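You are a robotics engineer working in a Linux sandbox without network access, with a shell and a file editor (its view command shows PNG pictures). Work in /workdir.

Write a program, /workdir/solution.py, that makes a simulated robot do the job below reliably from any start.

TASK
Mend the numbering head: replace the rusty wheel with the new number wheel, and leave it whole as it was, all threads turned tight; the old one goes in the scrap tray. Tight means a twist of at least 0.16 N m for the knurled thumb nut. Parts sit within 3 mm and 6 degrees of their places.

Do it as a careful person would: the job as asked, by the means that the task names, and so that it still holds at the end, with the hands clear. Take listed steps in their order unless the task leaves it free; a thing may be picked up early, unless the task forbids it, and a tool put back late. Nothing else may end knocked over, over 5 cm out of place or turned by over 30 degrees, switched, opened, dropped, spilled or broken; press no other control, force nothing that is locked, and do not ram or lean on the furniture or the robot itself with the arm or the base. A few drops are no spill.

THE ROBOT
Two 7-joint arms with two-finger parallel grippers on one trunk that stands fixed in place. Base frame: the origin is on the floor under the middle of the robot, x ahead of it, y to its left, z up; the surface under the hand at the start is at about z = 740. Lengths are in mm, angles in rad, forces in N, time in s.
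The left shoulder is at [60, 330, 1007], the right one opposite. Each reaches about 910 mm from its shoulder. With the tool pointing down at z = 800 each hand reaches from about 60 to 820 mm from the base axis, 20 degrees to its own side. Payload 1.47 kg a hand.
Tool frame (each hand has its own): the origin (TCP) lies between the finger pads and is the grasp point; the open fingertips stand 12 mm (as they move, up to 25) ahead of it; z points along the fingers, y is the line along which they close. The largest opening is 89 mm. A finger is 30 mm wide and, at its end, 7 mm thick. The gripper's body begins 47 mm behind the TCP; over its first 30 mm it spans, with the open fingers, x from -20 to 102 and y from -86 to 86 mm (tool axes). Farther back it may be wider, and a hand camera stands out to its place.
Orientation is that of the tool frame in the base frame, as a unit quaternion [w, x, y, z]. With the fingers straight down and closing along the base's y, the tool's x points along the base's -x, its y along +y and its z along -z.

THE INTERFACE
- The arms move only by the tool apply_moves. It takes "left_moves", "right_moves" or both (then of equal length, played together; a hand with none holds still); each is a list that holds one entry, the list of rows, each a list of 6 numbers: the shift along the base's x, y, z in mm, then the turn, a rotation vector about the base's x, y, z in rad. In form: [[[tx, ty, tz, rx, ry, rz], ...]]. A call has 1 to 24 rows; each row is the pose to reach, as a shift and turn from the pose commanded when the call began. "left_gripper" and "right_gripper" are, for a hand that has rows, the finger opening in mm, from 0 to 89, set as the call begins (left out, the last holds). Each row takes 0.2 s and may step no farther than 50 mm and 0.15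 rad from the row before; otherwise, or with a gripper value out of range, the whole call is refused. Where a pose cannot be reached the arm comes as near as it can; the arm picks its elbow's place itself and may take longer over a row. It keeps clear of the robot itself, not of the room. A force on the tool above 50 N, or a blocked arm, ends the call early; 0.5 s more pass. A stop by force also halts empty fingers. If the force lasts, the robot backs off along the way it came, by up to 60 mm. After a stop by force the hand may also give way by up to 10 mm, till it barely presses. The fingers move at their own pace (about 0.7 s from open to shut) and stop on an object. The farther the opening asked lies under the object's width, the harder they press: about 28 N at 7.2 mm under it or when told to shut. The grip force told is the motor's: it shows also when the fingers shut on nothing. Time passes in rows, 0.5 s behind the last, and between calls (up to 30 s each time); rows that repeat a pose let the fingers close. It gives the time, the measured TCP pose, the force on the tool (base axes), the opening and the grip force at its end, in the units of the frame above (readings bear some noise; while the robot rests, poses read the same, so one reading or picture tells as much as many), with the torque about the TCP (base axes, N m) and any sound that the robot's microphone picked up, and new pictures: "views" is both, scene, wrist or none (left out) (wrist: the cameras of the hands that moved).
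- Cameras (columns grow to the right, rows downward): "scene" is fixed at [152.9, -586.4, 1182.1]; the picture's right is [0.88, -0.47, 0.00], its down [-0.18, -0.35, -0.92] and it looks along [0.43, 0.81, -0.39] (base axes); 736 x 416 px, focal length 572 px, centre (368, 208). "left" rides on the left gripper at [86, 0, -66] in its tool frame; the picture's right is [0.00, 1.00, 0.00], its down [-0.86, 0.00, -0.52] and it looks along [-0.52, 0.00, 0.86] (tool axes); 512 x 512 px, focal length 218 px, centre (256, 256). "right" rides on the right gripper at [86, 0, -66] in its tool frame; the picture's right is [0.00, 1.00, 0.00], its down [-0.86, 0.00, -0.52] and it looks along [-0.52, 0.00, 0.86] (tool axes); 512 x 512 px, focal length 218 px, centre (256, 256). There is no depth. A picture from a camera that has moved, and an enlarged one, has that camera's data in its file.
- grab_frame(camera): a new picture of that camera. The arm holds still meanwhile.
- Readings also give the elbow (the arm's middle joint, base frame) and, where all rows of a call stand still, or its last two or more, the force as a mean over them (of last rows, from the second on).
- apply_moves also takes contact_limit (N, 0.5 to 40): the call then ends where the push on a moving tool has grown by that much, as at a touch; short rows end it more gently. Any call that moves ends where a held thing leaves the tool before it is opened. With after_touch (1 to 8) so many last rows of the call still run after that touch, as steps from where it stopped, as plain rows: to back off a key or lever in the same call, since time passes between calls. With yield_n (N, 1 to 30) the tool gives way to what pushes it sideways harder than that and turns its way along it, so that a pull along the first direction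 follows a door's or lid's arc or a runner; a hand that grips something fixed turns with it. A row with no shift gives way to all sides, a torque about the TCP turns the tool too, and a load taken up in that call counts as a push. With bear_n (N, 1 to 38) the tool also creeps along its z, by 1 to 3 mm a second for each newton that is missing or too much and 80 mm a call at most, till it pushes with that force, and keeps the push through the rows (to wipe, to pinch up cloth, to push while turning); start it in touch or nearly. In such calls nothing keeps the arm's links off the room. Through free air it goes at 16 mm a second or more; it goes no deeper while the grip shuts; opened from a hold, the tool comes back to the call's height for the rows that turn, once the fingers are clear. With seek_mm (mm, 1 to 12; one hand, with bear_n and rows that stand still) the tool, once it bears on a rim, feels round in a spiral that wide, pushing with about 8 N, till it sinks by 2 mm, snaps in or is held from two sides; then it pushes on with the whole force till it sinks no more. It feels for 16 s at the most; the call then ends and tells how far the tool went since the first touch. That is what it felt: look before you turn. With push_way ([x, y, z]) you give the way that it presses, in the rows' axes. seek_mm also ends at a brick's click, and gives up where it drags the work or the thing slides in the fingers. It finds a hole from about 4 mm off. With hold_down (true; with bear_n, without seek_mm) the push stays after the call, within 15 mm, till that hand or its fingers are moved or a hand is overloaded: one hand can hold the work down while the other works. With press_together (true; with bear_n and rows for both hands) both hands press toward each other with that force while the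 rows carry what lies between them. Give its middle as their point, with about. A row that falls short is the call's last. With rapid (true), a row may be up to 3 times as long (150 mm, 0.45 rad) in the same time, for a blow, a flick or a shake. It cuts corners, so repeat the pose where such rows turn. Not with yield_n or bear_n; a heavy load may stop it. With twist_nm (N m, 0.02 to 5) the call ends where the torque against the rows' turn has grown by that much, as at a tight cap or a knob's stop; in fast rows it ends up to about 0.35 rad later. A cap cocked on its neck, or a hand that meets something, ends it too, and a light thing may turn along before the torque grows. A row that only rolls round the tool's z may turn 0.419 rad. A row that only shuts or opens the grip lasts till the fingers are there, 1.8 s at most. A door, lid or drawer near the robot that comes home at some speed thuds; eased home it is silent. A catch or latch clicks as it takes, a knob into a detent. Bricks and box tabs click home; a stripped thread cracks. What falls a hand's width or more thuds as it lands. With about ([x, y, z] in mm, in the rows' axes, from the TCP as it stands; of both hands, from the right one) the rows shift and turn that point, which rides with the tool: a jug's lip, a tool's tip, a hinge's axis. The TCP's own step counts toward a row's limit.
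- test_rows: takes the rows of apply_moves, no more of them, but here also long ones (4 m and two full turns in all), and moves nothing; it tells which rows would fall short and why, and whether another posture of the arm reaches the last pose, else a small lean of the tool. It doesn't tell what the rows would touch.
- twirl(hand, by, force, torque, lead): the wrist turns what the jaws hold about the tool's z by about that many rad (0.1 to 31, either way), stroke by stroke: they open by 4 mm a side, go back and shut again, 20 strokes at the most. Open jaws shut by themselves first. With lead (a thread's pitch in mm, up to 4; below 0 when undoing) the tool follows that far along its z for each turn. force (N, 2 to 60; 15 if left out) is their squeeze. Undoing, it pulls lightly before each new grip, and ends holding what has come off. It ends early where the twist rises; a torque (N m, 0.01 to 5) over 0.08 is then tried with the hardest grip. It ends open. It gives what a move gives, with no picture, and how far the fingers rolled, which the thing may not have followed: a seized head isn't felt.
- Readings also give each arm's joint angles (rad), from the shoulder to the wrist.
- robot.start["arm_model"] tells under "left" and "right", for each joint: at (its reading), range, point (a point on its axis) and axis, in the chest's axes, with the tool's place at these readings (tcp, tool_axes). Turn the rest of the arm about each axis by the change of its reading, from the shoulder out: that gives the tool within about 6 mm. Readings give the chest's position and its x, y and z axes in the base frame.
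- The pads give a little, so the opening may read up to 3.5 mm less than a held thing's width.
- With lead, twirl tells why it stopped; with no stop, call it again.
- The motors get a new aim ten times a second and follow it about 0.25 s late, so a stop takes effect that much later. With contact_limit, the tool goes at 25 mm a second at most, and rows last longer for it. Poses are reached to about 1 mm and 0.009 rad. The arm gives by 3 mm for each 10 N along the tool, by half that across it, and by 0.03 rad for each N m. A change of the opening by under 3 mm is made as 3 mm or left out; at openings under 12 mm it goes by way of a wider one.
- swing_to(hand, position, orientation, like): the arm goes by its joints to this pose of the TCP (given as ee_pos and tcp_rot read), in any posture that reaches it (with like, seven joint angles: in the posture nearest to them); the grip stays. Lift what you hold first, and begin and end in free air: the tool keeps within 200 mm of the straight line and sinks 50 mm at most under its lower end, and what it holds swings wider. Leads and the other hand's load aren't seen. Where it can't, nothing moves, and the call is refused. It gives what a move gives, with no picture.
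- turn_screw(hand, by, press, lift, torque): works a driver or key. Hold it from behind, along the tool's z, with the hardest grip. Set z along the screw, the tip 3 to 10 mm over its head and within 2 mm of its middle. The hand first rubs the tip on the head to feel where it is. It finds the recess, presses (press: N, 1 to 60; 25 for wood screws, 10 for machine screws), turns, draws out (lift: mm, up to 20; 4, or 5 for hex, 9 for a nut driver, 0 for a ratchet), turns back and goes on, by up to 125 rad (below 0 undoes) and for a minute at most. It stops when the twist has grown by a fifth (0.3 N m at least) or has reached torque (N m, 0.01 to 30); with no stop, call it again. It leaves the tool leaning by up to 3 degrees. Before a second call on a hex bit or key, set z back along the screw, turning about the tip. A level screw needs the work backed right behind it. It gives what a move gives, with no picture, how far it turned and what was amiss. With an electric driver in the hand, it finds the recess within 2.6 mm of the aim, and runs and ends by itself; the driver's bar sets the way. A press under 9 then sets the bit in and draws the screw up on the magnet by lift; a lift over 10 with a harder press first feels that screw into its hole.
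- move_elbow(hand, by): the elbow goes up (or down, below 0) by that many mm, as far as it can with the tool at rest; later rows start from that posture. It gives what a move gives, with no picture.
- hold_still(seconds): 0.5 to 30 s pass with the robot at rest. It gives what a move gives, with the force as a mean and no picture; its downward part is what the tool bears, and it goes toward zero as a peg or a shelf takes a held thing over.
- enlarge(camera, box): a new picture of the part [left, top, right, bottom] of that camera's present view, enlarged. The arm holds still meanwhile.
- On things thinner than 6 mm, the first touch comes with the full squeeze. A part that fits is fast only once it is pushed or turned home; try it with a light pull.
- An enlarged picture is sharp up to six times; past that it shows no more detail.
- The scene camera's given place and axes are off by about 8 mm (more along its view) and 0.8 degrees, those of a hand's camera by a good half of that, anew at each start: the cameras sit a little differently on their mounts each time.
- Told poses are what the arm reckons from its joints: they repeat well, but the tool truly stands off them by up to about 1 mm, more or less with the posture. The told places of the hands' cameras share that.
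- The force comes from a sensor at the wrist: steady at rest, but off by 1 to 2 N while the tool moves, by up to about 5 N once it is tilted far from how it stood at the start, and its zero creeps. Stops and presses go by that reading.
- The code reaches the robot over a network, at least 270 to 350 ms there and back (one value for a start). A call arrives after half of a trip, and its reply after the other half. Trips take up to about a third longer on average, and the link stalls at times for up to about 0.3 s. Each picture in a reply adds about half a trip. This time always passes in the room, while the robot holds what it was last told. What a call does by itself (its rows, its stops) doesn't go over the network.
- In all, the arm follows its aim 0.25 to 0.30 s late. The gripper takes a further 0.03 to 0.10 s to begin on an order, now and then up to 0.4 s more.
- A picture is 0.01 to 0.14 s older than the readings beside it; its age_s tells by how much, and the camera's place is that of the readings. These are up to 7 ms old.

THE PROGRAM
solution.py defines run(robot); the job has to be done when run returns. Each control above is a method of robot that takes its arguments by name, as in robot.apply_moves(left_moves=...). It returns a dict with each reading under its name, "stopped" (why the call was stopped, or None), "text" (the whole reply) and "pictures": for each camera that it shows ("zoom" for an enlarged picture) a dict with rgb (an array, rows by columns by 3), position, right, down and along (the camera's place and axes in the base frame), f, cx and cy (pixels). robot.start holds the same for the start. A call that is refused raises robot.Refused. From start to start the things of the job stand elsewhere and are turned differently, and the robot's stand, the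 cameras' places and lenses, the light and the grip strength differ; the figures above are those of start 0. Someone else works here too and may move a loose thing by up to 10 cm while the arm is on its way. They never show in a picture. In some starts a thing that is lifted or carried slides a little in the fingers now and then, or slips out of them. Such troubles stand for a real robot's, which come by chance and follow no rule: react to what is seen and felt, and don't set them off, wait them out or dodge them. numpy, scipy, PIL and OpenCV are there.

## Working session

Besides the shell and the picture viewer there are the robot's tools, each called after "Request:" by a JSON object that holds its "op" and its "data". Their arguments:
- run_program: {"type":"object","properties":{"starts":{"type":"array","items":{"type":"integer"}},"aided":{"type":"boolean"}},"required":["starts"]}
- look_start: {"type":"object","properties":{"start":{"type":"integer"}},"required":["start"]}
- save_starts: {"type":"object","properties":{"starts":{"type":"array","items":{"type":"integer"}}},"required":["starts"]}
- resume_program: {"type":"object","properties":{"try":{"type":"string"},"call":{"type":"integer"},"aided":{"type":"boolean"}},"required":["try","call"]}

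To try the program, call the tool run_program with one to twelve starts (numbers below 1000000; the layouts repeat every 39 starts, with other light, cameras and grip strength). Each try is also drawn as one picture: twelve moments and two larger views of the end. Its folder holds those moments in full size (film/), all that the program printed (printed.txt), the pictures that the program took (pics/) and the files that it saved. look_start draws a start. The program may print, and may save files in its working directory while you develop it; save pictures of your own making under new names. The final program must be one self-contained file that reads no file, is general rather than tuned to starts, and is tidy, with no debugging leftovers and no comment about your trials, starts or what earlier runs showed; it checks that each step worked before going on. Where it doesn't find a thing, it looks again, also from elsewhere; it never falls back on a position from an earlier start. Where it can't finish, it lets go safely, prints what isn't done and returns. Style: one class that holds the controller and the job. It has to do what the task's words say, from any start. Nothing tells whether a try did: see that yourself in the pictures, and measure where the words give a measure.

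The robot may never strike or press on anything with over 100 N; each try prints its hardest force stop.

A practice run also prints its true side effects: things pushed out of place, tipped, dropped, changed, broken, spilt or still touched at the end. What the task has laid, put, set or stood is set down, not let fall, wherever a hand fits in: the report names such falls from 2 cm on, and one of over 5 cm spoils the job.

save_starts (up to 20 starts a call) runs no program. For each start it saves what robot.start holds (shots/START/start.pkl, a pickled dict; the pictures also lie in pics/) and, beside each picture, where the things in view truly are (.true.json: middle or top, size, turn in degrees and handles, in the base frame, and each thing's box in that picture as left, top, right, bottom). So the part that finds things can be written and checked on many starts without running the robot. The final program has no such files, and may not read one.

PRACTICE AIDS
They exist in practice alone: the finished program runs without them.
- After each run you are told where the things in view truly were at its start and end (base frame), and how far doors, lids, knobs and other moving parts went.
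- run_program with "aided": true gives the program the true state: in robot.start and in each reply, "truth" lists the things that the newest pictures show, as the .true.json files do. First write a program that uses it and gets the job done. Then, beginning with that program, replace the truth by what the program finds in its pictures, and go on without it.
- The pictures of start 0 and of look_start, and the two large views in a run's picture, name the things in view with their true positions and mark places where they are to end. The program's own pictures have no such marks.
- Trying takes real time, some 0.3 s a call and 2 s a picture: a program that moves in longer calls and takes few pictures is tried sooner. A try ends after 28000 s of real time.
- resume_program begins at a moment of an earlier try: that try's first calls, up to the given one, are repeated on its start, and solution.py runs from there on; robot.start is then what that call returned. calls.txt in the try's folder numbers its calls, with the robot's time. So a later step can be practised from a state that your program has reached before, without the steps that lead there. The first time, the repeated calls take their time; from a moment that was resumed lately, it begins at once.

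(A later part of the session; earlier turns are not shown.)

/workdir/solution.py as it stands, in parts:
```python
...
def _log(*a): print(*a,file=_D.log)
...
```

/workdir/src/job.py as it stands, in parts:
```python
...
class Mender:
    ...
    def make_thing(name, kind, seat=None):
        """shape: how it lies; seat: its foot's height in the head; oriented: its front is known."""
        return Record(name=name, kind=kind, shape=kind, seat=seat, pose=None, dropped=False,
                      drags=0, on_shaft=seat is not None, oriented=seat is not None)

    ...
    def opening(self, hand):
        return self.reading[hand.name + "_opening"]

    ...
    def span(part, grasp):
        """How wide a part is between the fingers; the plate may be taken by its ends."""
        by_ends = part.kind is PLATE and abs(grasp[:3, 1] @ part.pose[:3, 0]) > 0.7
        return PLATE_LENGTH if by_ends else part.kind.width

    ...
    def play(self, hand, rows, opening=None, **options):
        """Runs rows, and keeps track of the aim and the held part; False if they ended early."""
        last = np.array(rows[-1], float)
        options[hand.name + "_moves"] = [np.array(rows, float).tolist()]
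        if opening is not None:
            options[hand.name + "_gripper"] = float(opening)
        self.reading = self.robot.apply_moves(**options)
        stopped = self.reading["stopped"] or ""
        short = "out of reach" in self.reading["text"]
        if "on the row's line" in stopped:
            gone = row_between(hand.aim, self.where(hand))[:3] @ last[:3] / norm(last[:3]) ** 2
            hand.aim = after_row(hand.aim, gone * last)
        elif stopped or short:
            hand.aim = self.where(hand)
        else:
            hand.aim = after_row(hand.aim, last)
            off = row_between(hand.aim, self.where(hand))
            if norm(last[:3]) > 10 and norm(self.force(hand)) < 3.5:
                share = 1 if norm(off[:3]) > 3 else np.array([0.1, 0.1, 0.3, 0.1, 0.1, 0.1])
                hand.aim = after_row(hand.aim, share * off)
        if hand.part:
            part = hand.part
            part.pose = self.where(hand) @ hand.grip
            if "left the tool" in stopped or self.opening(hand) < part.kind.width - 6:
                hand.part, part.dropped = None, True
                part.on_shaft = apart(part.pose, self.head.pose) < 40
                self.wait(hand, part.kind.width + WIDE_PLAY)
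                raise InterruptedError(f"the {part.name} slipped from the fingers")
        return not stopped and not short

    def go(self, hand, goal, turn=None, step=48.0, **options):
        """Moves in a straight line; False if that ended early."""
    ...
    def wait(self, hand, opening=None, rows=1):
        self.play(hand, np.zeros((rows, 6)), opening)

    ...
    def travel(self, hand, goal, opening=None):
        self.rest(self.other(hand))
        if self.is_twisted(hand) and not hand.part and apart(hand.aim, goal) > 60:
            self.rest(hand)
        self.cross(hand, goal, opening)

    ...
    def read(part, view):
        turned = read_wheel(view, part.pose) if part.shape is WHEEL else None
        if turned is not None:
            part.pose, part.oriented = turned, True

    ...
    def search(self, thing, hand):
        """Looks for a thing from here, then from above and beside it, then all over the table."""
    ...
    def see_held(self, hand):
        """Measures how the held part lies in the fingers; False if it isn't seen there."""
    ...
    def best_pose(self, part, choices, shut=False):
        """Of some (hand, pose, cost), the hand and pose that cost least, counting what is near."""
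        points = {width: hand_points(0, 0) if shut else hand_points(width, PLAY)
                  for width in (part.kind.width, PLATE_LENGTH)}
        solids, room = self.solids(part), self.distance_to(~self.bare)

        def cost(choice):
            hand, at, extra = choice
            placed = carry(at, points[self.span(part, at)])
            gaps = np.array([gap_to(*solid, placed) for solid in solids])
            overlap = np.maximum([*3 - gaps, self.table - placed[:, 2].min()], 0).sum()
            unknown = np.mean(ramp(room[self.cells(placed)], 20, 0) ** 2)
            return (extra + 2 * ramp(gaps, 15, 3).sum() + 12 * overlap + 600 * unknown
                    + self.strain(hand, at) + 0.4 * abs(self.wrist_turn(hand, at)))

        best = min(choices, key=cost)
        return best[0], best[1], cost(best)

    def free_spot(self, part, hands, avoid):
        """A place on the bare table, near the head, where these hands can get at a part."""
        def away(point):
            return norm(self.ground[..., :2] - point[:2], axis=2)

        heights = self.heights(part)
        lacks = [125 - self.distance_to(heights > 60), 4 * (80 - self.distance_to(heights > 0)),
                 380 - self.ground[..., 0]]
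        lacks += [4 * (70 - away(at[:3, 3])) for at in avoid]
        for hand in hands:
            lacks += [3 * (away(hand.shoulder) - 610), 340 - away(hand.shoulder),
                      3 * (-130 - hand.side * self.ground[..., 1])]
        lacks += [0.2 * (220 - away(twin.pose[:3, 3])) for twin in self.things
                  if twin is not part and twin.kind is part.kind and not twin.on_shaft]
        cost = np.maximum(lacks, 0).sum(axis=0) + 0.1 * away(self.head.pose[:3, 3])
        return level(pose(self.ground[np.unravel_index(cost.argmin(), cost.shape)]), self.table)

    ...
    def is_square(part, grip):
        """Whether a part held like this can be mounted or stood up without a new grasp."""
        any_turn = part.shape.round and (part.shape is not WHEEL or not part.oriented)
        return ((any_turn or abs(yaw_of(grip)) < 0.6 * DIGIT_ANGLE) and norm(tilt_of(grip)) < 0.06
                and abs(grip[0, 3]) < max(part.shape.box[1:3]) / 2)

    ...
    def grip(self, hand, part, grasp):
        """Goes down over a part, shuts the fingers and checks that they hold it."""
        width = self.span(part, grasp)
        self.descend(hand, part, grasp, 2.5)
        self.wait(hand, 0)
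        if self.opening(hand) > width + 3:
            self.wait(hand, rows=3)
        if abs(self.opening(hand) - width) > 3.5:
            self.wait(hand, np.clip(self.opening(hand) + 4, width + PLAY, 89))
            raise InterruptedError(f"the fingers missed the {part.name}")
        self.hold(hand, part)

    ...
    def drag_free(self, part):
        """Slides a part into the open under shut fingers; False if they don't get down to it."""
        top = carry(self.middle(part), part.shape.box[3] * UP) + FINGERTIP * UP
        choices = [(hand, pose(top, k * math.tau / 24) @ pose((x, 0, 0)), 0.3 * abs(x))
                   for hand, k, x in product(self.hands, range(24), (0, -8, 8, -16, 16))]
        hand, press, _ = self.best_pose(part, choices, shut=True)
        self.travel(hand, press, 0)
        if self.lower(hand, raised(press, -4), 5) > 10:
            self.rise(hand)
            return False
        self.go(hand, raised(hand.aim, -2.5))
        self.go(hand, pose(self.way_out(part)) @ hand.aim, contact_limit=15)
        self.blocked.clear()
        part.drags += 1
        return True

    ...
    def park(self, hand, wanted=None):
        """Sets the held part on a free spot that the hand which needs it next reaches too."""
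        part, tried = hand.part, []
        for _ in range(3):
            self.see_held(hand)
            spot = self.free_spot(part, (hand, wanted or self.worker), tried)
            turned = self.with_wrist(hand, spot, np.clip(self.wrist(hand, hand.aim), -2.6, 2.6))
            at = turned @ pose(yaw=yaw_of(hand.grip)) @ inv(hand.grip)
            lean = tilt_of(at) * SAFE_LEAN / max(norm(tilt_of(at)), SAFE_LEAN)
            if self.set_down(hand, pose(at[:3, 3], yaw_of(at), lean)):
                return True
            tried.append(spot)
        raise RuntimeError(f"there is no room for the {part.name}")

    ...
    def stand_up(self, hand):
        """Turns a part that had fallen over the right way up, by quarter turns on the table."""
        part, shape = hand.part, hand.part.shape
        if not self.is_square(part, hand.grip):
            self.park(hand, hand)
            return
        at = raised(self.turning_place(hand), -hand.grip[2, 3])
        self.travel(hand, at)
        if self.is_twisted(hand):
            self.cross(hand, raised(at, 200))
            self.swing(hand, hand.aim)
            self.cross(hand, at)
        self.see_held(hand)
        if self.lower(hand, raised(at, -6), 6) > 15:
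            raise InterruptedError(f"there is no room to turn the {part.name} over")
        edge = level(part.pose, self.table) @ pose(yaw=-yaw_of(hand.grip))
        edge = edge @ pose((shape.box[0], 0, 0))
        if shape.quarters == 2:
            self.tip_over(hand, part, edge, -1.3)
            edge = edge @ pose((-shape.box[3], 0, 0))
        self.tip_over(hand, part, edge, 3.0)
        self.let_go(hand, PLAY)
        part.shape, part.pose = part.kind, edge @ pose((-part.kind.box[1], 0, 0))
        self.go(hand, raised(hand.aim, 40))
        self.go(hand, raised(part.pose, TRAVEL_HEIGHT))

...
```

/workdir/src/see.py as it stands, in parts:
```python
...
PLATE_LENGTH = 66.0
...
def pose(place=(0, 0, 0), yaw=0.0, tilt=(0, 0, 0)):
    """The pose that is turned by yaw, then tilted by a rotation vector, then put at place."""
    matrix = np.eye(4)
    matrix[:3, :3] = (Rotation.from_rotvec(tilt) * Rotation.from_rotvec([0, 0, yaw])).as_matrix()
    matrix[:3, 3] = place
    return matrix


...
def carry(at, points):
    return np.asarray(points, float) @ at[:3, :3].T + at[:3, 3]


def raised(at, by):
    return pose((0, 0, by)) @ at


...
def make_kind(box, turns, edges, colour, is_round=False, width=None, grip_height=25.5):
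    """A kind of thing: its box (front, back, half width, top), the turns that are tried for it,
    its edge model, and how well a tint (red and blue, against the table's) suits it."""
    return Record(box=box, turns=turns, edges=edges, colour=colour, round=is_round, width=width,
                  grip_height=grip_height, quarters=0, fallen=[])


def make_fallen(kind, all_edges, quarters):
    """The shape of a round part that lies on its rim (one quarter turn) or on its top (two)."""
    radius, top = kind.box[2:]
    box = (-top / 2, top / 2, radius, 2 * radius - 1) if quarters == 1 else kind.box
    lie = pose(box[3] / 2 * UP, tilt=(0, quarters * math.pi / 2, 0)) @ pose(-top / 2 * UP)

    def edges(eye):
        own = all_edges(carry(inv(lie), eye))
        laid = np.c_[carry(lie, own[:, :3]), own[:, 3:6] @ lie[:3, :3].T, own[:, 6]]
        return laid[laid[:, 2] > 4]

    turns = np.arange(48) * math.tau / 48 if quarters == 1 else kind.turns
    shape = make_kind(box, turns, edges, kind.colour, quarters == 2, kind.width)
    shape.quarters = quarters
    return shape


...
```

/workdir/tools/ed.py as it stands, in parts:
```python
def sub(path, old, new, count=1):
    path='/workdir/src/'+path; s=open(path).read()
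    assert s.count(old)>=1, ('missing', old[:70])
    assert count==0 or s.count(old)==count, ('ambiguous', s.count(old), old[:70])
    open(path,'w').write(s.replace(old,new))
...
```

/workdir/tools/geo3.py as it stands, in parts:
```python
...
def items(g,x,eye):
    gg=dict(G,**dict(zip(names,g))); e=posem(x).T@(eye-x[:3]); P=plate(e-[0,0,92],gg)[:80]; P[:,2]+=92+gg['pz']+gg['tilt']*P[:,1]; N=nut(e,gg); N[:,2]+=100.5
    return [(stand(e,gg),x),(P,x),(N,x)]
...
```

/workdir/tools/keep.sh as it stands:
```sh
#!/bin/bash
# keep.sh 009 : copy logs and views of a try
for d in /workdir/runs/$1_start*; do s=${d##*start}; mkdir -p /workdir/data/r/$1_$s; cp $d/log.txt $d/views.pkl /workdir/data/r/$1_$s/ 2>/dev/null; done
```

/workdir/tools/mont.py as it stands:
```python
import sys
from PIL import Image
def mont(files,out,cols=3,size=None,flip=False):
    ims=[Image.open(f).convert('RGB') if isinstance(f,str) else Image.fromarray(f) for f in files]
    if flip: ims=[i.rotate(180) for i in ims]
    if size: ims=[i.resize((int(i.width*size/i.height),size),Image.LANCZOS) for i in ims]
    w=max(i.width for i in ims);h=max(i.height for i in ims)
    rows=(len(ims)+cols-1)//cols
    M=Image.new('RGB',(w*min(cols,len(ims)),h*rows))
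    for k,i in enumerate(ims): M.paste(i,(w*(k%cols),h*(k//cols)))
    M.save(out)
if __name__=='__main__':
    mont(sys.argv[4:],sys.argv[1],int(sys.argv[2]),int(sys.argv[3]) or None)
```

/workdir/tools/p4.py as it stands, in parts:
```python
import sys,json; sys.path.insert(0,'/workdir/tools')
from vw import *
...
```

```bash
cd /workdir; tools/keep.sh 029
python3 - <<'E'
import re,glob,collections,numpy as np
H=collections.Counter()
for f in sorted(glob.glob('/workdir/data/r/02[2-9]*/log.txt')):
    L=open(f).read().split('\n')
    for i,l in enumerate(L):
        if 'grip>wait' in l and 'grip>wait' not in L[i+1] and 'SETBACK' not in L[i+1]:
            o=float(re.search(r' o([\d.]+) ',l)[1]); H[round(o*2)/2]+=1
            if 41.3<o<45 or 37<o<39 or 30<o<33: print(f[16:22],i,l[:100].split('aim')[0],o,'|',re.search(r'F\[.*?\]',L[i+1]+'F[]')[0],re.search(r' o[\d.]+ ',L[i+1]+' o0 ')[0])
print(sorted(H.items()))
E
grep -n "DROP\|SETBACK\|FAIL" data/r/029_23/log.txt | head -20 | cut -c1-80
```

```text
023_3/ 684 305 859s r pick_up>pick_up>grip>wait [429.2 131.8 766.4 y162.8 t-0.1,-0.2]  42.0 | F[ 0.3  0.9 -1.2]  o42.0 
023_3/ 697 315 881s r stand_up>stand_up>tip_over>grip>wait [375.4 79.3 767.1 y-145.7 t34.8,-51.1]  42.4 | F[ 0.7  1.1 -1. ]  o42.4 
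024_1/ 88 57 116s r stand_up>tip_over>grip>wait [554.5 -240.5 766.8 y-169.4 t11.3,-60.7]  42.4 | F[ 0.3  0.5 -0.1]  o42.4 
024_1/ 174 118 244s r stand_up>tip_over>grip>wait [555.3 -239.2 766.2 y-169.8 t11.0,-60.8]  42.4 | F[ 0.4  0.4 -0.4]  o42.4 
024_1/ 243 162 340s r pick_up>pick_up>grip>wait [599.0 -245.3 766.7 y-122.8 t0.2,-0.1]  42.0 | F[ 0.2  0.2 -1.3]  o42.0 
024_1/ 256 172 364s r stand_up>stand_up>tip_over>grip>wait [529.3 -244.8 766.3 y-169.7 t11.1,-60.7]  42.4 | F[ 0.1  0.3 -0.5]  o42.4 
024_1/ 316 211 441s r pick_up>pick_up>grip>wait [576.4 -228.4 766.3 y-169.2 t-0.1,-0.0]  42.0 | F[ 0.4  0.3 -1.1]  o42.0 
024_1/ 345 228 480s r pick_up>pick_up>grip>wait [576.6 -228.6 765.9 y-53.5 t0.1,0.1]  42.0 | F[ 0.7  0.3 -1.4]  o42.0 
024_1/ 461 268 632s r pick_up>pick_up>grip>wait [575.9 -229.1 766.1 y-82.5 t-0.0,0.2]  42.0 | F[ 0.4  0.  -1.1]  o42.0 
024_1/ 494 285 671s l pick_up>pick_up>grip>wait [440.7 -55.8 766.0 y122.3 t-0.0,-0.3]  42.0 | F[ 0.2  0.5 -0.9]  o42.0 
024_1/ 507 295 692s l stand_up>stand_up>tip_over>grip>wait [351.8 -48.9 766.1 y145.7 t-34.9,-51.2]  42.4 | F[ 0.6  0.5 -0.4]  o42.4 
024_13 73 54 100s r stand_up>tip_over>grip>wait [559.2 -390.4 766.9 y173.3 t-7.2,-61.3]  42.4 | F[ 0.  -0.2 -1.3]  o42.4 
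024_13 141 97 189s r pick_up>pick_up>grip>wait [600.6 -406.1 767.1 y-146.2 t-0.0,0.0]  42.1 | F[ 0.4  0.  -1.2]  o42.1 
024_13 176 117 232s r pick_up>pick_up>grip>wait [556.2 -390.3 767.0 y173.3 t0.3,-0.1]  42.1 | F[ 0.4 -0.4 -1.5]  o42.1 
024_13 210 136 273s r pick_up>pick_up>grip>wait [558.2 -390.2 766.5 y172.5 t-0.2,0.1]  42.1 | F[ 0.1  0.  -1.1]  o42.1 
024_13 243 154 311s r pick_up>pick_up>grip>wait [556.5 -390.3 766.4 y173.1 t-0.0,-0.1]  42.1 | F[ 0.2 -0.1 -1.1]  o42.1 
024_13 276 172 349s r pick_up>pick_up>grip>wait [555.7 -390.4 766.7 y173.0 t-0.2,0.4]  42.1 | F[ 0.5 -0.2 -1.3]  o42.1 
024_13 310 191 388s r pick_up>pick_up>grip>wait [557.3 -390.1 767.0 y173.1 t-0.0,-0.1]  42.1 | F[ 0.3 -0.4 -1.3]  o42.1 
024_18 74 55 105s l stand_up>tip_over>grip>wait [562.8 329.5 766.1 y179.9 t0.0,-61.8]  42.5 | F[ 0.   0.3 -2. ]  o42.5 
024_18 143 100 201s l pick_up>pick_up>grip>wait [646.8 313.7 765.1 y-141.8 t-0.0,0.0]  42.0 | F[ 0.   0.  -1.3]  o42.0 
024_18 155 109 222s l stand_up>stand_up>tip_over>grip>wait [576.6 329.9 765.9 y-180.0 t-0.1,-61.8]  42.5 | F[ 0.4  0.4 -2. ]  o42.5 
024_18 206 145 301s l stand_up>tip_over>grip>wait [603.3 330.1 765.8 y179.7 t-0.3,-61.8]  42.5 | F[ 0.4  0.3 -2.1]  o42.5 
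024_18 274 189 394s l pick_up>pick_up>grip>wait [646.4 342.5 765.7 y135.8 t-0.0,-0.1]  42.0 | F[ 0.1 -0.1 -1.4]  o42.0 
024_18 287 199 416s l stand_up>stand_up>tip_over>grip>wait [576.5 330.2 766.2 y-179.9 t0.2,-61.8]  42.5 | F[ 0.5  0.4 -1.8]  o42.5 
024_18 348 239 503s l pick_up>pick_up>grip>wait [628.1 335.4 765.2 y1.3 t-0.2,-0.0]  42.0 | F[ 0.3 -0.3 -1.7]  o42.0 
024_18 376 255 544s l pick_up>pick_up>grip>wait [629.4 336.0 765.4 y-104.2 t0.1,-0.3]  42.0 | F[ 0.2 -0.3 -1.6]  o42.0 
024_18 404 271 578s l pick_up>pick_up>grip>wait [629.6 336.2 765.1 y169.3 t0.0,0.0]  42.0 | F[-0.4 -0.3 -1.6]  o42.0 
024_18 417 281 600s l stand_up>stand_up>tip_over>grip>wait [576.0 329.8 765.9 y-179.7 t0.0,-61.8]  42.5 | F[ 0.1  0.3 -2.2]  o42.5 
024_3/ 94 60 127s r stand_up>tip_over>grip>wait [395.3 44.6 767.1 y-131.7 t46.0,-41.4]  42.0 | F[ 0.5  0.3 -1. ]  o42.0 
024_3/ 185 124 264s r stand_up>tip_over>grip>wait [397.5 94.3 766.6 y-128.7 t48.5,-38.9]  42.4 | F[ 0.   0.2 -0.7]  o42.4 
024_4/ 76 55 108s r stand_up>tip_over>grip>wait [595.0 -232.1 766.1 y-169.3 t11.4,-61.1]  42.5 | F[2.  2.3 1.2]  o42.5 
024_4/ 144 98 196s r pick_up>pick_up>grip>wait [637.9 -236.4 765.0 y-130.6 t0.1,0.0]  42.2 | F[-0.4  0.3 -2.1]  o42.2 
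024_4/ 156 107 216s r stand_up>stand_up>tip_over>grip>wait [567.3 -237.1 765.9 y-169.6 t11.1,-60.9]  42.5 | F[1.4 2.4 0.6]  o42.5 
024_4/ 198 139 279s r stand_up>tip_over>grip>wait [595.3 -232.2 766.1 y-169.6 t11.1,-61.0]  42.5 | F[2.2 2.8 0.7]  o42.5 
024_4/ 265 182 365s r pick_up>pick_up>grip>wait [634.2 -212.8 765.6 y150.8 t-0.2,-0.2]  42.2 | F[ 0.1  0.3 -2.4]  o42.2 
024_4/ 278 192 386s r stand_up>stand_up>tip_over>grip>wait [567.6 -238.0 766.0 y-169.6 t10.9,-60.8]  42.5 | F[2.1 2.3 0.7]  o42.5 
024_4/ 339 232 468s r pick_up>pick_up>grip>wait [617.7 -222.3 765.5 y11.3 t0.3,0.1]  42.2 | F[ 0.3  0.8 -2. ]  o42.2 
024_4/ 397 257 547s r pick_up>pick_up>grip>wait [618.3 -221.7 765.3 y-34.3 t-0.1,-0.1]  42.2 | F[ 0.7 -0.2 -2.2]  o42.2 
024_4/ 426 274 580s r pick_up>pick_up>grip>wait [618.6 -221.7 765.5 y-54.1 t-0.2,0.2]  42.2 | F[ 0.2  0.  -2.9]  o42.2 
024_4/ 439 284 603s r stand_up>stand_up>tip_over>grip>wait [568.6 -236.4 765.4 y-170.0 t10.8,-60.9]  42.5 | F[ 2.2  2.2 -0.2]  o42.5 
025_1/ 88 57 116s r stand_up>tip_over>grip>wait [542.2 -271.3 767.6 y-173.0 t7.3,-61.4]  42.4 | F[ 0.3  0.5 -0.2]  o42.4 
025_1/ 151 97 198s r stand_up>stand_up>tip_over>grip>wait [558.8 -238.0 766.2 y-169.8 t11.0,-60.9]  42.4 | F[ 0.6  0.3 -0.3]  o42.4 
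025_1/ 195 129 268s r stand_up>tip_over>grip>wait [558.9 -238.9 767.3 y-169.6 t11.4,-60.6]  42.4 | F[ 0.3  0.4 -0.4]  o42.4 
025_1/ 240 162 334s r stand_up>stand_up>tip_over>grip>wait [558.7 -237.6 766.4 y-169.8 t11.1,-60.9]  42.4 | F[ 0.3  0.3 -0.6]  o42.4 
025_1/ 302 201 414s r pick_up>pick_up>grip>wait [576.5 -229.0 766.1 y-169.3 t-0.0,0.1]  42.0 | F[ 0.4  0.2 -1.1]  o42.0 
025_1/ 331 218 449s r pick_up>pick_up>grip>wait [577.1 -227.1 766.3 y-154.7 t0.2,-0.2]  42.0 | F[ 0.3  0.2 -1.6]  o42.0 
025_1/ 360 235 488s r pick_up>pick_up>grip>wait [577.2 -229.0 765.7 y-17.1 t-0.0,-0.1]  42.0 | F[ 0.5  0.  -1.5]  o42.0 
025_1/ 372 244 512s r stand_up>stand_up>tip_over>grip>wait [532.4 -242.8 767.3 y-169.6 t11.1,-60.7]  42.4 | F[ 0.2  0.3 -0.5]  o42.4 
025_13 74 55 98s r stand_up>tip_over>grip>wait [564.7 -390.3 766.5 y172.8 t-7.7,-61.5]  42.4 | F[ 0.  -0.2 -1.5]  o42.4 
025_13 118 87 162s r stand_up>stand_up>tip_over>grip>wait [564.3 -391.6 766.8 y173.3 t-7.4,-61.4]  42.4 | F[ 0.2 -0.6 -1.8]  o42.4 
025_13 159 118 222s r stand_up>tip_over>grip>wait [563.7 -391.1 766.8 y172.9 t-7.7,-61.5]  42.4 | F[ 0.2 -0.1 -1.3]  o42.4 
025_13 204 151 287s r stand_up>stand_up>tip_over>grip>wait [563.9 -390.9 766.9 y173.0 t-7.6,-61.5]  42.4 | F[ 0.2 -0.2 -1.1]  o42.4 
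025_13 273 194 380s r pick_up>pick_up>grip>wait [582.7 -400.0 767.0 y-6.8 t0.1,0.2]  42.1 | F[ 0.3 -0.4 -1.4]  o42.1 
025_13 356 228 490s r pick_up>pick_up>grip>wait [583.5 -399.9 766.0 y35.4 t-0.0,0.1]  42.1 | F[-0.2  0.  -1.7]  o42.1 
025_13 387 247 538s r pick_up>pick_up>grip>wait [582.5 -399.4 766.2 y-55.5 t-0.1,0.1]  42.1 | F[ 0.  -0.1 -1.6]  o42.1 
025_13 399 256 560s r stand_up>stand_up>tip_over>grip>wait [536.8 -387.9 766.7 y173.5 t-7.2,-61.3]  42.4 | F[ 0.  -0.3 -1.8]  o42.4 
025_18 74 55 104s l stand_up>tip_over>grip>wait [547.3 329.6 766.1 y179.9 t-0.1,-62.1]  42.5 | F[ 0.2  0.5 -2.1]  o42.5 
025_18 120 88 174s l stand_up>stand_up>tip_over>grip>wait [567.8 329.3 765.8 y-180.0 t-0.1,-61.7]  42.5 | F[ 0.5  0.6 -2.4]  o42.5 
025_18 163 119 242s l stand_up>tip_over>grip>wait [567.3 329.9 765.8 y-180.0 t0.1,-62.0]  42.5 | F[ 0.4  0.3 -2.3]  o42.5 
025_18 208 152 309s l stand_up>stand_up>tip_over>grip>wait [568.0 329.4 765.3 y-179.9 t0.1,-62.1]  42.5 | F[ 0.4  0.6 -1.9]  o42.5 
025_18 278 196 409s l pick_up>pick_up>grip>wait [588.7 323.2 765.7 y0.5 t0.1,0.0]  42.0 | F[ 0.2 -0.5 -1.6]  o42.0 
025_18 333 222 492s l pick_up>pick_up>grip>wait [589.5 323.6 765.6 y174.6 t0.0,0.2]  42.0 | F[ 0.4 -0.1 -1. ]  o42.0 
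025_18 362 239 529s l pick_up>pick_up>grip>wait [590.9 323.0 765.4 y153.5 t-0.1,-0.2]  42.0 | F[ 0.   0.  -1.4]  o42.0 
025_18 375 249 551s l stand_up>stand_up>tip_over>grip>wait [540.8 329.3 765.4 y180.0 t-0.2,-61.8]  42.5 | F[ 0.6  0.2 -2.3]  o42.5 
025_3/ 94 60 127s r stand_up>tip_over>grip>wait [406.3 12.4 766.6 y-134.9 t43.6,-43.8]  42.0 | F[ 0.3  0.1 -1.4]  o42.0 
025_3/ 138 92 194s r stand_up>stand_up>tip_over>grip>wait [398.4 48.1 766.8 y-131.8 t46.0,-41.4]  42.4 | F[ 0.8  0.6 -0.7]  o42.4 
025_3/ 181 123 260s r stand_up>tip_over>grip>wait [398.6 46.7 766.8 y-131.9 t45.8,-41.2]  42.4 | F[ 0.1  0.5 -0.9]  o42.4 
025_3/ 225 155 325s r stand_up>stand_up>tip_over>grip>wait [398.3 48.1 766.9 y-132.3 t45.7,-41.6]  42.4 | F[ 0.4  1.2 -1. ]  o42.4 
025_3/ 286 195 412s r pick_up>pick_up>grip>wait [417.7 58.7 766.1 y47.6 t0.0,-0.0]  42.0 | F[-0.3  0.5 -0.9]  o42.0 
025_3/ 384 229 541s r pick_up>pick_up>grip>wait [419.1 59.4 766.9 y-3.4 t-0.1,0.0]  42.0 | F[ 0.1  0.9 -0.8]  o42.0 
025_3/ 414 247 583s r pick_up>pick_up>grip>wait [419.3 59.2 766.4 y140.8 t-0.2,0.2]  42.0 | F[ 0.4  0.5 -1.3]  o42.0 
025_3/ 426 256 606s r stand_up>stand_up>tip_over>grip>wait [380.7 28.9 767.4 y-132.1 t46.1,-41.3]  42.4 | F[ 0.1  0.3 -0.8]  o42.4 
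025_4/ 76 55 105s r stand_up>tip_over>grip>wait [558.0 -240.0 765.7 y-169.7 t11.1,-60.7]  42.5 | F[2.  2.6 1.2]  o42.5 
025_4/ 120 87 167s r stand_up>stand_up>tip_over>grip>wait [559.9 -239.7 766.1 y-170.0 t10.8,-60.9]  42.5 | F[2.  2.2 0.9]  o42.5 
025_4/ 161 118 227s r stand_up>tip_over>grip>wait [559.8 -239.4 765.6 y-169.3 t11.2,-60.7]  42.5 | F[1.8 2.  1. ]  o42.5 
025_4/ 205 150 292s r stand_up>stand_up>tip_over>grip>wait [560.1 -239.2 765.5 y-170.0 t10.7,-61.0]  42.5 | F[2.1 2.6 0.2]  o42.5 
025_4/ 268 190 378s r pick_up>pick_up>grip>wait [579.9 -241.9 765.6 y11.3 t-0.2,0.1]  42.2 | F[ 0.3  0.9 -1.8]  o42.2 
025_4/ 298 208 419s r pick_up>pick_up>grip>wait [580.4 -241.8 765.4 y-59.2 t-0.2,-0.1]  42.2 | F[ 0.4  0.7 -1.5]  o42.2 
025_4/ 370 240 524s r pick_up>pick_up>grip>wait [580.7 -241.3 765.6 y48.6 t-0.1,0.2]  42.2 | F[ 0.7 -0.3 -2. ]  o42.2 
025_4/ 383 250 548s r stand_up>stand_up>tip_over>grip>wait [533.5 -243.5 766.1 y-170.0 t10.8,-60.9]  42.5 | F[2.7 1.9 0.4]  o42.5 
028_0/ 623 413 809s l stand_up>stand_up>tip_over>grip>wait [534.2 445.4 766.0 y-166.5 t14.4,-60.4]  42.4 | F[-1.6 -1.2  3.1]  o42.4 
028_2/ 548 357 679s r stand_up>stand_up>tip_over>grip>wait [376.4 67.3 766.5 y-128.2 t48.8,-38.5]  42.4 | F[-0.4 -0.2 -1. ]  o42.4 
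028_2/ 686 439 849s r stand_up>stand_up>tip_over>grip>wait [363.6 51.4 766.3 y-128.3 t48.5,-38.3]  42.4 | F[-0.4  0.1 -1. ]  o42.4 
028_20 524 336 682s l stand_up>stand_up>tip_over>grip>wait [482.4 40.3 766.0 y145.7 t-34.9,-51.1]  42.4 | F[ 1.1 -0.8 -1.8]  o42.4 
028_27 637 416 812s r stand_up>stand_up>tip_over>grip>wait [546.4 -448.5 767.2 y166.2 t-14.7,-60.0]  42.4 | F[-0.9  0.2 -0.4]  o42.4 
028_6/ 694 440 938s r stand_up>stand_up>tip_over>grip>wait [546.6 -359.3 766.5 y176.5 t-3.8,-61.6]  42.6 | F[-1.2  0.6 -1.9]  o42.6 
028_9/ 862 534 1198s r pick_up>pick_up>grip>wait [467.6 12.4 766.8 y-14.9 t0.7,-0.6]  42.9 | F[ 0.   0.6 -0.9]  o42.9 
028_9/ 897 553 1240s l pick_up>pick_up>grip>wait [559.2 -176.9 765.6 y147.8 t0.1,-0.1]  42.2 | F[-0.8 -0.7 -2.1]  o42.2 
028_9/ 910 563 1264s l stand_up>stand_up>tip_over>grip>wait [520.3 356.7 765.9 y-176.8 t3.4,-61.5]  42.6 | F[-1.  -1.5 -1.6]  o42.6 
029_1/ 333 231 460s l pick_up>pick_up>grip>wait [711.7 173.8 769.9 y161.2 t0.1,0.1]  43.3 | F[ 0.6  0.5 -2.9]  o43.3 
029_1/ 660 428 850s r stand_up>stand_up>tip_over>grip>wait [557.6 -238.0 766.2 y-169.6 t11.0,-60.9]  42.0 | F[0.4 0.1 0. ]  o42.0 
029_1/ 893 550 1146s r stand_up>stand_up>tip_over>grip>wait [559.0 -238.0 766.6 y-170.1 t10.6,-61.0]  42.4 | F[ 0.9  0.5 -0.5]  o42.4 
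029_1/ 1006 619 1296s l stand_up>stand_up>tip_over>grip>wait [363.2 -52.3 766.9 y128.2 t-48.8,-38.3]  42.4 | F[ 0.4  0.8 -0.7]  o42.4 
029_10 735 476 917s r stand_up>stand_up>tip_over>grip>wait [565.4 -300.9 765.2 y-176.7 t3.7,-61.6]  42.2 | F[-2.   0.4 -1.1]  o42.2 
029_10 983 571 1224s r pick_up>pick_up>grip>wait [707.7 -411.4 765.1 y-150.7 t-0.1,-0.0]  41.9 | F[-0.1  0.1 -0.1]  o41.9 
029_10 1016 588 1260s r pick_up>pick_up>grip>wait [644.6 -228.2 765.0 y-133.9 t-0.2,0.1]  41.9 | F[ 0.1  0.5 -0.3]  o41.9 
029_10 1049 605 1293s r pick_up>pick_up>grip>wait [644.6 -227.9 764.7 y-133.8 t-0.2,-0.2]  41.9 | F[ 0.4  0.1 -0.6]  o41.9 
029_10 1081 621 1326s r pick_up>pick_up>grip>wait [644.6 -228.1 764.3 y-134.3 t-0.2,-0.2]  41.9 | F[-0.1  0.2 -0.3]  o41.9 
029_10 1114 638 1358s r pick_up>pick_up>grip>wait [644.2 -227.7 764.2 y-134.4 t-0.1,-0.0]  41.9 | F[-0.2  0.1 -0.9]  o41.9 
029_10 1164 670 1426s r stand_up>stand_up>tip_over>grip>wait [566.4 -300.8 765.5 y-176.4 t3.9,-61.8]  42.2 | F[-1.6 -0.1 -1. ]  o42.2 
029_10 1269 741 1576s l stand_up>stand_up>tip_over>grip>wait [563.4 391.9 765.4 y-173.3 t7.4,-61.4]  42.2 | F[-1.2  0.5 -1.7]  o42.2 
029_17 432 298 567s l stand_up>stand_up>tip_over>grip>wait [401.2 -46.8 766.2 y131.8 t-46.2,-41.3]  42.4 | F[-0.2 -0.2 -1.3]  o42.4 
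029_17 710 443 932s l stand_up>stand_up>tip_over>grip>wait [538.0 388.1 766.2 y-173.2 t7.6,-61.3]  42.4 | F[-0.5 -0.2 -1.1]  o42.4 
029_17 821 511 1076s r stand_up>stand_up>tip_over>grip>wait [559.9 -239.0 766.2 y-169.6 t11.1,-60.7]  42.4 | F[ 1.   0.  -2.6]  o42.4 
029_23 881 571 1255s r stand_up>stand_up>tip_over>grip>wait [559.0 -239.0 766.9 y-169.7 t11.2,-60.9]  42.5 | F[ 0.9 -0.1 -0.9]  o42.5 
029_23 1046 673 1456s r stand_up>stand_up>tip_over>grip>wait [559.4 -238.3 766.4 y-169.4 t11.1,-60.8]  42.5 | F[ 1.  -0.2 -0.6]  o42.5 
029_23 1150 739 1591s r stand_up>stand_up>tip_over>grip>wait [560.1 -239.2 766.4 y-169.6 t11.1,-61.0]  42.5 | F[ 0.9 -0.3 -1.1]  o42.5 
029_23 1258 809 1730s r stand_up>stand_up>tip_over>grip>wait [558.6 -238.7 766.1 y-169.4 t11.4,-60.7]  42.5 | F[ 1.1 -0.1 -0.9]  o42.5 
029_28 450 305 577s l pick_up>pick_up>grip>wait [702.9 95.9 770.3 y177.5 t0.2,-0.0]  43.1 | F[-0.1  0.4 -3.2]  o43.1 
029_32 971 541 1170s l stand_up>stand_up>tip_over>grip>wait [406.3 -13.9 765.3 y135.3 t-43.5,-44.2]  42.5 | F[-1.3 -0.1 -1.2]  o42.5 
029_37 703 457 861s r stand_up>stand_up>tip_over>grip>wait [534.8 -509.4 766.3 y159.3 t-22.1,-58.2]  42.2 | F[ 0.2  0.5 -1.2]  o42.2 
029_37 980 594 1186s r stand_up>stand_up>tip_over>grip>wait [534.9 -508.5 766.3 y159.7 t-21.7,-58.0]  42.2 | F[ 0.1  0.4 -1.6]  o42.2 
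029_5/ 885 566 1071s r stand_up>stand_up>tip_over>grip>wait [425.7 -7.4 766.4 y-139.0 t40.5,-46.6]  42.5 | F[ 1.2  0.4 -3.7]  o42.5 
029_5/ 971 622 1209s r stand_up>stand_up>tip_over>grip>wait [425.6 -8.9 766.6 y-138.9 t40.7,-46.6]  42.5 | F[ 0.9  0.4 -3.4]  o42.5 
029_5/ 1105 694 1382s r stand_up>stand_up>tip_over>grip>wait [440.6 4.5 766.8 y-138.7 t40.9,-46.2]  42.5 | F[ 0.7  1.1 -3.2]  o42.5 
[(27.5, 1), (28.0, 30), (28.5, 60), (29.0, 73), (36.0, 129), (40.0, 5), (40.5, 422), (42.0, 51), (42.5, 61), (43.0, 2), (43.5, 1), (66.0, 33), (66.5, 2)]
119:== DROP thumb nut 78,17,8/180
151:== SETBACK the hand met something on its way to the thumb nut
179:== SETBACK the hand met something on its way to the thumb nut
206:== SETBACK the hand met something on its way to the thumb nut
233:== SETBACK the hand met something on its way to the thumb nut
260:== SETBACK the hand met something on its way to the thumb nut
290:== SETBACK the hand met something on its way to the thumb nut
317:== SETBACK the hand met something on its way to the thumb nut
347:== SETBACK the hand met something on its way to the thumb nut
369:== SETBACK the hand met something on its way to the thumb nut
396:== SETBACK the hand met something on its way to the thumb nut
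428:== SETBACK the hand met something on its way to the thumb nut
458:== SETBACK the hand met something on its way to the thumb nut
486:== SETBACK the hand met something on its way to the thumb nut
513:== SETBACK the hand met something on its way to the thumb nut
543:== SETBACK the hand met something on its way to the thumb nut
565:== SETBACK the hand met something on its way to the thumb nut
566:== FAIL the hand met something on its way to the thumb nut
634:== DROP rusty wheel 76,117,30/0
700:== DROP rusty wheel -26,-11,10/0
```

```bash
cd /workdir && sed -n 1034,1056p data/r/029_10/log.txt | grep -v LOOK | sed -e 's/aim.*F/F/' -e 's/pick_up>pick_up>//' -e 's/ F\[.*//' | cut -c1-100; echo; sed -n 152,233p data/r/029_23/log.txt | grep -v "LOOK\|FIT\|find\|FIND\|rise" | sed -e 's/aim.*F/F/' -e 's/pick_up>pick_up>//' -e 's/ M.* o/ o/' -e 's/ j[-0-9.,]*//' | cut -c1-120 | head -30; python3 tools/vw.py a1 029_23:$(sed -n 152,179p data/r/029_23/log.txt | grep -o 'LOOK p[0-9]*' | cut -c7- | paste -sd,)
```

```text
    FIT p179 WHEEL q0.29 n42 None
    FIT p179 WHEEL2 q0.35 n42 None
    FIT p179 WHEEL1 q0.71 n56 [643.9 -228.1 739.2 y46.0 t-0.0,0.2]
== find None
    BEST r [643.9 -228.1 764.6 y-134.0 t0.0,0.0] 10.0
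600 1281s r cross [644.5 -227.8 903.9 y-133.8 t-0.2,-0.2]
601 1286s r descend>lower [644.0 -227.5 808.0 y-133.8 t-0.1,-0.0]
    FIT p180 WHEEL q0.25 n21 None
    FIT p180 WHEEL2 q0.25 n21 None
    FIT p180 WHEEL1 q0.80 n56 [644.2 -228.4 738.8 y46.0 t0.0,0.2]
    BEST r [644.2 -228.4 764.6 y-134.0 t0.0,0.0] 10.0
603 1289s r pick_up>pick_up [644.1 -227.7 808.5 y-133.8 t-0.2,-0.2]
604 1291s r grip>descend>lower [644.6 -228.0 764.4 y-133.8 t-0.1,-0.0]
605 1293s r grip>wait [644.6 -227.9 764.7 y-133.8 t-0.2,-0.2]
606 1295s r rise [644.0 -228.3 904.5 y-133.8 t-0.1,-0.0]
== pick_up right
== SETBACK UP1
    FIT p181 WHEEL1 q0.89 n42 [644.5 -229.5 878.3 y46.0 t0.3,0.5]
608 1298s r stand_up>stand_up>park>park>set_down>cross [643.2 -226.7 903.9 y-133.8 t-0.2,-0.6]

    BEST r [730.5 -21.7 767.9 y165.1 t-3.0,-11.1] 119.2
    BEST r [730.6 -21.9 767.9 y159.9 t-3.9,-10.8] 116.9
    BEST l [725.2 -20.0 781.8 y0.0 t0.0,0.0] inf
117 245s r drag_free>rest>cross [440.4 -460.3 1080.3 y17.8 t0.1,-0.3] F[0.  0.1 0.1] o70.0 
118 249s l drag_free>cross [681.1 4.0 905.3 y0.1 t-0.1,0.1] F[-0.1  0.   0.1] o0.0 
119 252s l drag_free>lower [694.1 -3.1 863.8 y0.1 t-0.1,-0.0] F[ 1.1 -0.2  2.3] of reach, approached as far as the arm c
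120 253s l drag_free>lower [694.2 -2.6 863.8 y0.1 t-0.1,0.1] F[-0.5  1.2  2.3] of reach, approached as far as the arm ca
123 260s l rest>cross [439.1 460.7 1079.6 y55.4 t-0.3,-0.0] F[0.  0.1 0.3] o0.0 
124 265s r cross [731.0 -21.7 905.0 y159.8 t-3.9,-10.6] F[0.5 0.2 0.2] o39.2 
125 271s r descend>lower [730.9 -21.7 787.8 y159.8 t-3.9,-10.6] F[0.2 0.  0. ] o39.2 
    BEST r [725.7 -20.4 767.9 y161.3 t-3.7,-10.9] 115.0
127 272s r pick_up>pick_up [726.3 -19.8 787.9 y161.3 t-3.5,-10.8] F[ 0.2  0.  -0.3] o39.2 
128 274s r grip>descend>lower [728.3 -22.2 775.7 y160.9 t-3.5,-10.2] F[ 4.  -0.3  0.4] o39.2 CONTACT
129 276s r grip>descend>lower [729.0 -21.9 772.9 y160.9 t-3.3,-10.1] F[7.3 0.  4.5] o39.2 
== SETBACK the hand met something on its way to the thumb nut
    BEST r [725.7 -20.4 767.9 y161.3 t-3.7,-10.9] 145.0
    BEST r [725.9 -20.3 767.9 y162.3 t-3.5,-10.9] 148.2
    BEST l [725.2 -20.1 781.8 y0.0 t0.0,0.0] inf
134 286s r drag_free>rest>cross [439.9 -460.0 1079.8 y17.9 t0.2,-0.3] F[-0.4  0.3 -0.3] o70.0 
135 290s l drag_free>cross [681.0 3.4 906.3 y-0.0 t0.1,0.2] F[-0.1  0.2 -0.1] o0.0 
136 293s l drag_free>lower [693.6 -2.3 864.2 y-0.1 t0.1,0.2] F[1.  0.1 3.1] of reach, approached as far as the arm can: 
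137 294s l drag_free>lower [693.5 -1.6 863.7 y-0.1 t0.1,0.3] F[-0.6  0.3  2.3] of reach, approached as far as the arm ca
140 301s l rest>cross [441.6 459.2 1079.1 y55.2 t-0.1,0.2] F[ 0.4  0.1 -0.4] o0.0 
141 306s r cross [726.6 -19.8 906.2 y162.6 t-3.7,-10.8] F[0.3 0.  0.4] o39.2 
142 312s r descend>lower [726.4 -19.9 787.0 y162.6 t-3.7,-10.8] F[0.1 0.  0. ] o39.2 
    BEST r [730.1 -21.9 767.9 y162.1 t-3.5,-10.9] 148.1
144 314s r pick_up>pick_up [730.4 -21.4 787.2 y162.6 t-3.7,-10.8] F[0.1 0.1 0. ] o39.2 
145 315s r grip>descend>lower [731.3 -21.4 771.3 y162.4 t-3.6,-10.8] F[-0.2  0.   3.8] o39.2 
== SETBACK the hand met something on its way to the thumb nut
    BEST r [730.1 -21.9 767.9 y162.1 t-3.5,-10.9] 178.1
```

View /workdir/view/a1.png

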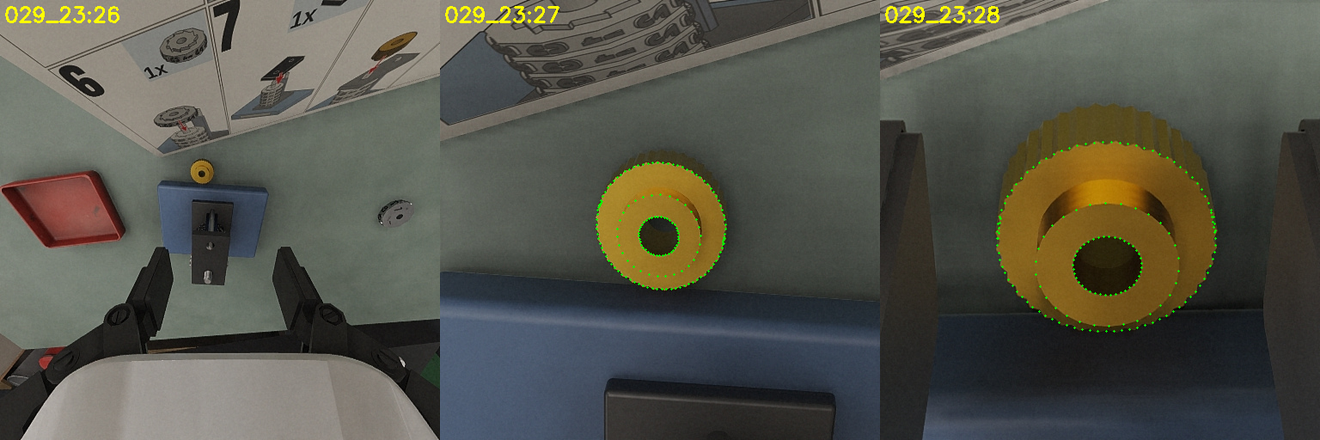

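```bash
cd /workdir && cat > /tmp/e.py <<'E'
import sys; sys.path.insert(0,'/workdir/tools')
from ed import *
sub('see.py','''    turns = np.arange(48) * math.tau / 48 if quarters == 1 else kind.turns
    shape = make_kind(box, turns, edges, kind.colour, quarters == 2, kind.width)
    shape.quarters = quarters
    return shape
''','''    shape = make_kind(box, kind.turns, edges, kind.colour, quarters == 2, kind.width)
    shape.quarters = quarters
    if quarters == 1:
        shape.turns, shape.width = np.arange(48) * math.tau / 48, 2 * radius
    return shape
''')
sub('job.py','return PLATE_LENGTH if by_ends else part.kind.width','return PLATE_LENGTH if by_ends else part.shape.width')
sub('job.py','for width in (part.kind.width, PLATE_LENGTH)','for width in (part.shape.width, PLATE_LENGTH)')
sub('job.py','''        if self.opening(hand) > width + 3:
            self.wait(hand, rows=3)
        if abs(self.opening(hand) - width) > 3.5:
''','''        if self.opening(hand) > width + 1:
            self.wait(hand, rows=3)
        if not -3.5 < self.opening(hand) - width < 2.3:
            self.blocked.append(grasp)
''')
sub('job.py','checks that they hold it."""','checks that they hold it and no more."""')
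sub('job.py','''            edge = edge @ pose((-shape.box[3], 0, 0))
''','''            part.shape, edge = part.kind.fallen[1], edge @ pose((-shape.box[3], 0, 0))
''')
sub('job.py','''        hand, press, _ = self.best_pose(part, choices, shut=True)
''','''        hand, press, cost = self.best_pose(part, choices, shut=True)
        if cost == math.inf:
            return False
''')
sub('job.py','def free_spot(self, part, hands, avoid):','def free_spot(self, part, hands):')
sub('job.py','"""A place on the bare table, near the head, where','"""A fresh place on the bare table, near the head, where')
sub('job.py','for at in avoid]','for at in part.spots[-2:]]')
sub('job.py','''        part, tried = hand.part, []
''','''        part = hand.part
''')
sub('job.py','''wanted or self.worker), tried)
''','''wanted or self.worker))
            part.spots.append(spot)
''')
sub('job.py','''            tried.append(spot)
''','')
sub('job.py','drags=0, on_shaft','drags=0, spots=[], on_shaft')
E
python3 /tmp/e.py && cat > src/exp4.py <<'E'

class Exp(Dev):
    """drops each part over the shaft a few times before it is mounted"""
    def true(s,part):
        for cam in (s.worker.name,'scene'):
            T=[t for t in s.robot.grab_frame(camera=cam).get('truth',[]) if 'centre' in t and t['name'][:7]==part.name.replace('thumb n','knurled').replace('new whe','new num')[:7]]
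            T=[t for t in T if not(772<t['centre'][2]<805 and norm(t['centre'][:2]-s.head.pose[:2,3])<5)]
            if T: return '%.0f,%.0f,%.0f/%.0f'%(*carry(inv(s.head.pose),T[0]['centre']),T[0]['tilt'])
    def drop(s,hand):
        part,rng=hand.part,s.rng
        if not(hand is s.worker and s.see_held(hand) and s.is_square(part,hand.grip)): s.park(hand); return False
        a=rng.uniform(0,math.tau); r=rng.uniform(0,3.3)**2
        at=s.head.pose@pose((r*math.cos(a),r*math.sin(a),0),rng.normal(0,.12))@inv(hand.grip); s.travel(hand,at)
        s.go(hand,raised(hand.aim,-rng.uniform(0,14))); hand.part=None; part.dropped=part.on_shaft=True; s.wait(hand,part.kind.width+15,rows=6)
        t=s.true(part); _log('== DROP',part.name,t); _D.events.clear(); s.blocked.clear(); part.drags=0; print(t,end=' '); return True
    def bring(s,part,deliver):
        if deliver!=s.mount: return super().bring(part,deliver)
        s.rng=np.random.default_rng(int(s.head.pose[0,3]*1000)); print(part.name[:3],end=': ')
        for k in range(3): super().bring(part,s.drop)
        super().bring(part,deliver); _D.events.clear()
Dev=Exp
E
python3 tools/build.py dev exp4 && python3 -c "import ast;ast.parse(open('solution.py').read())"
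```

```text
(no output)
```

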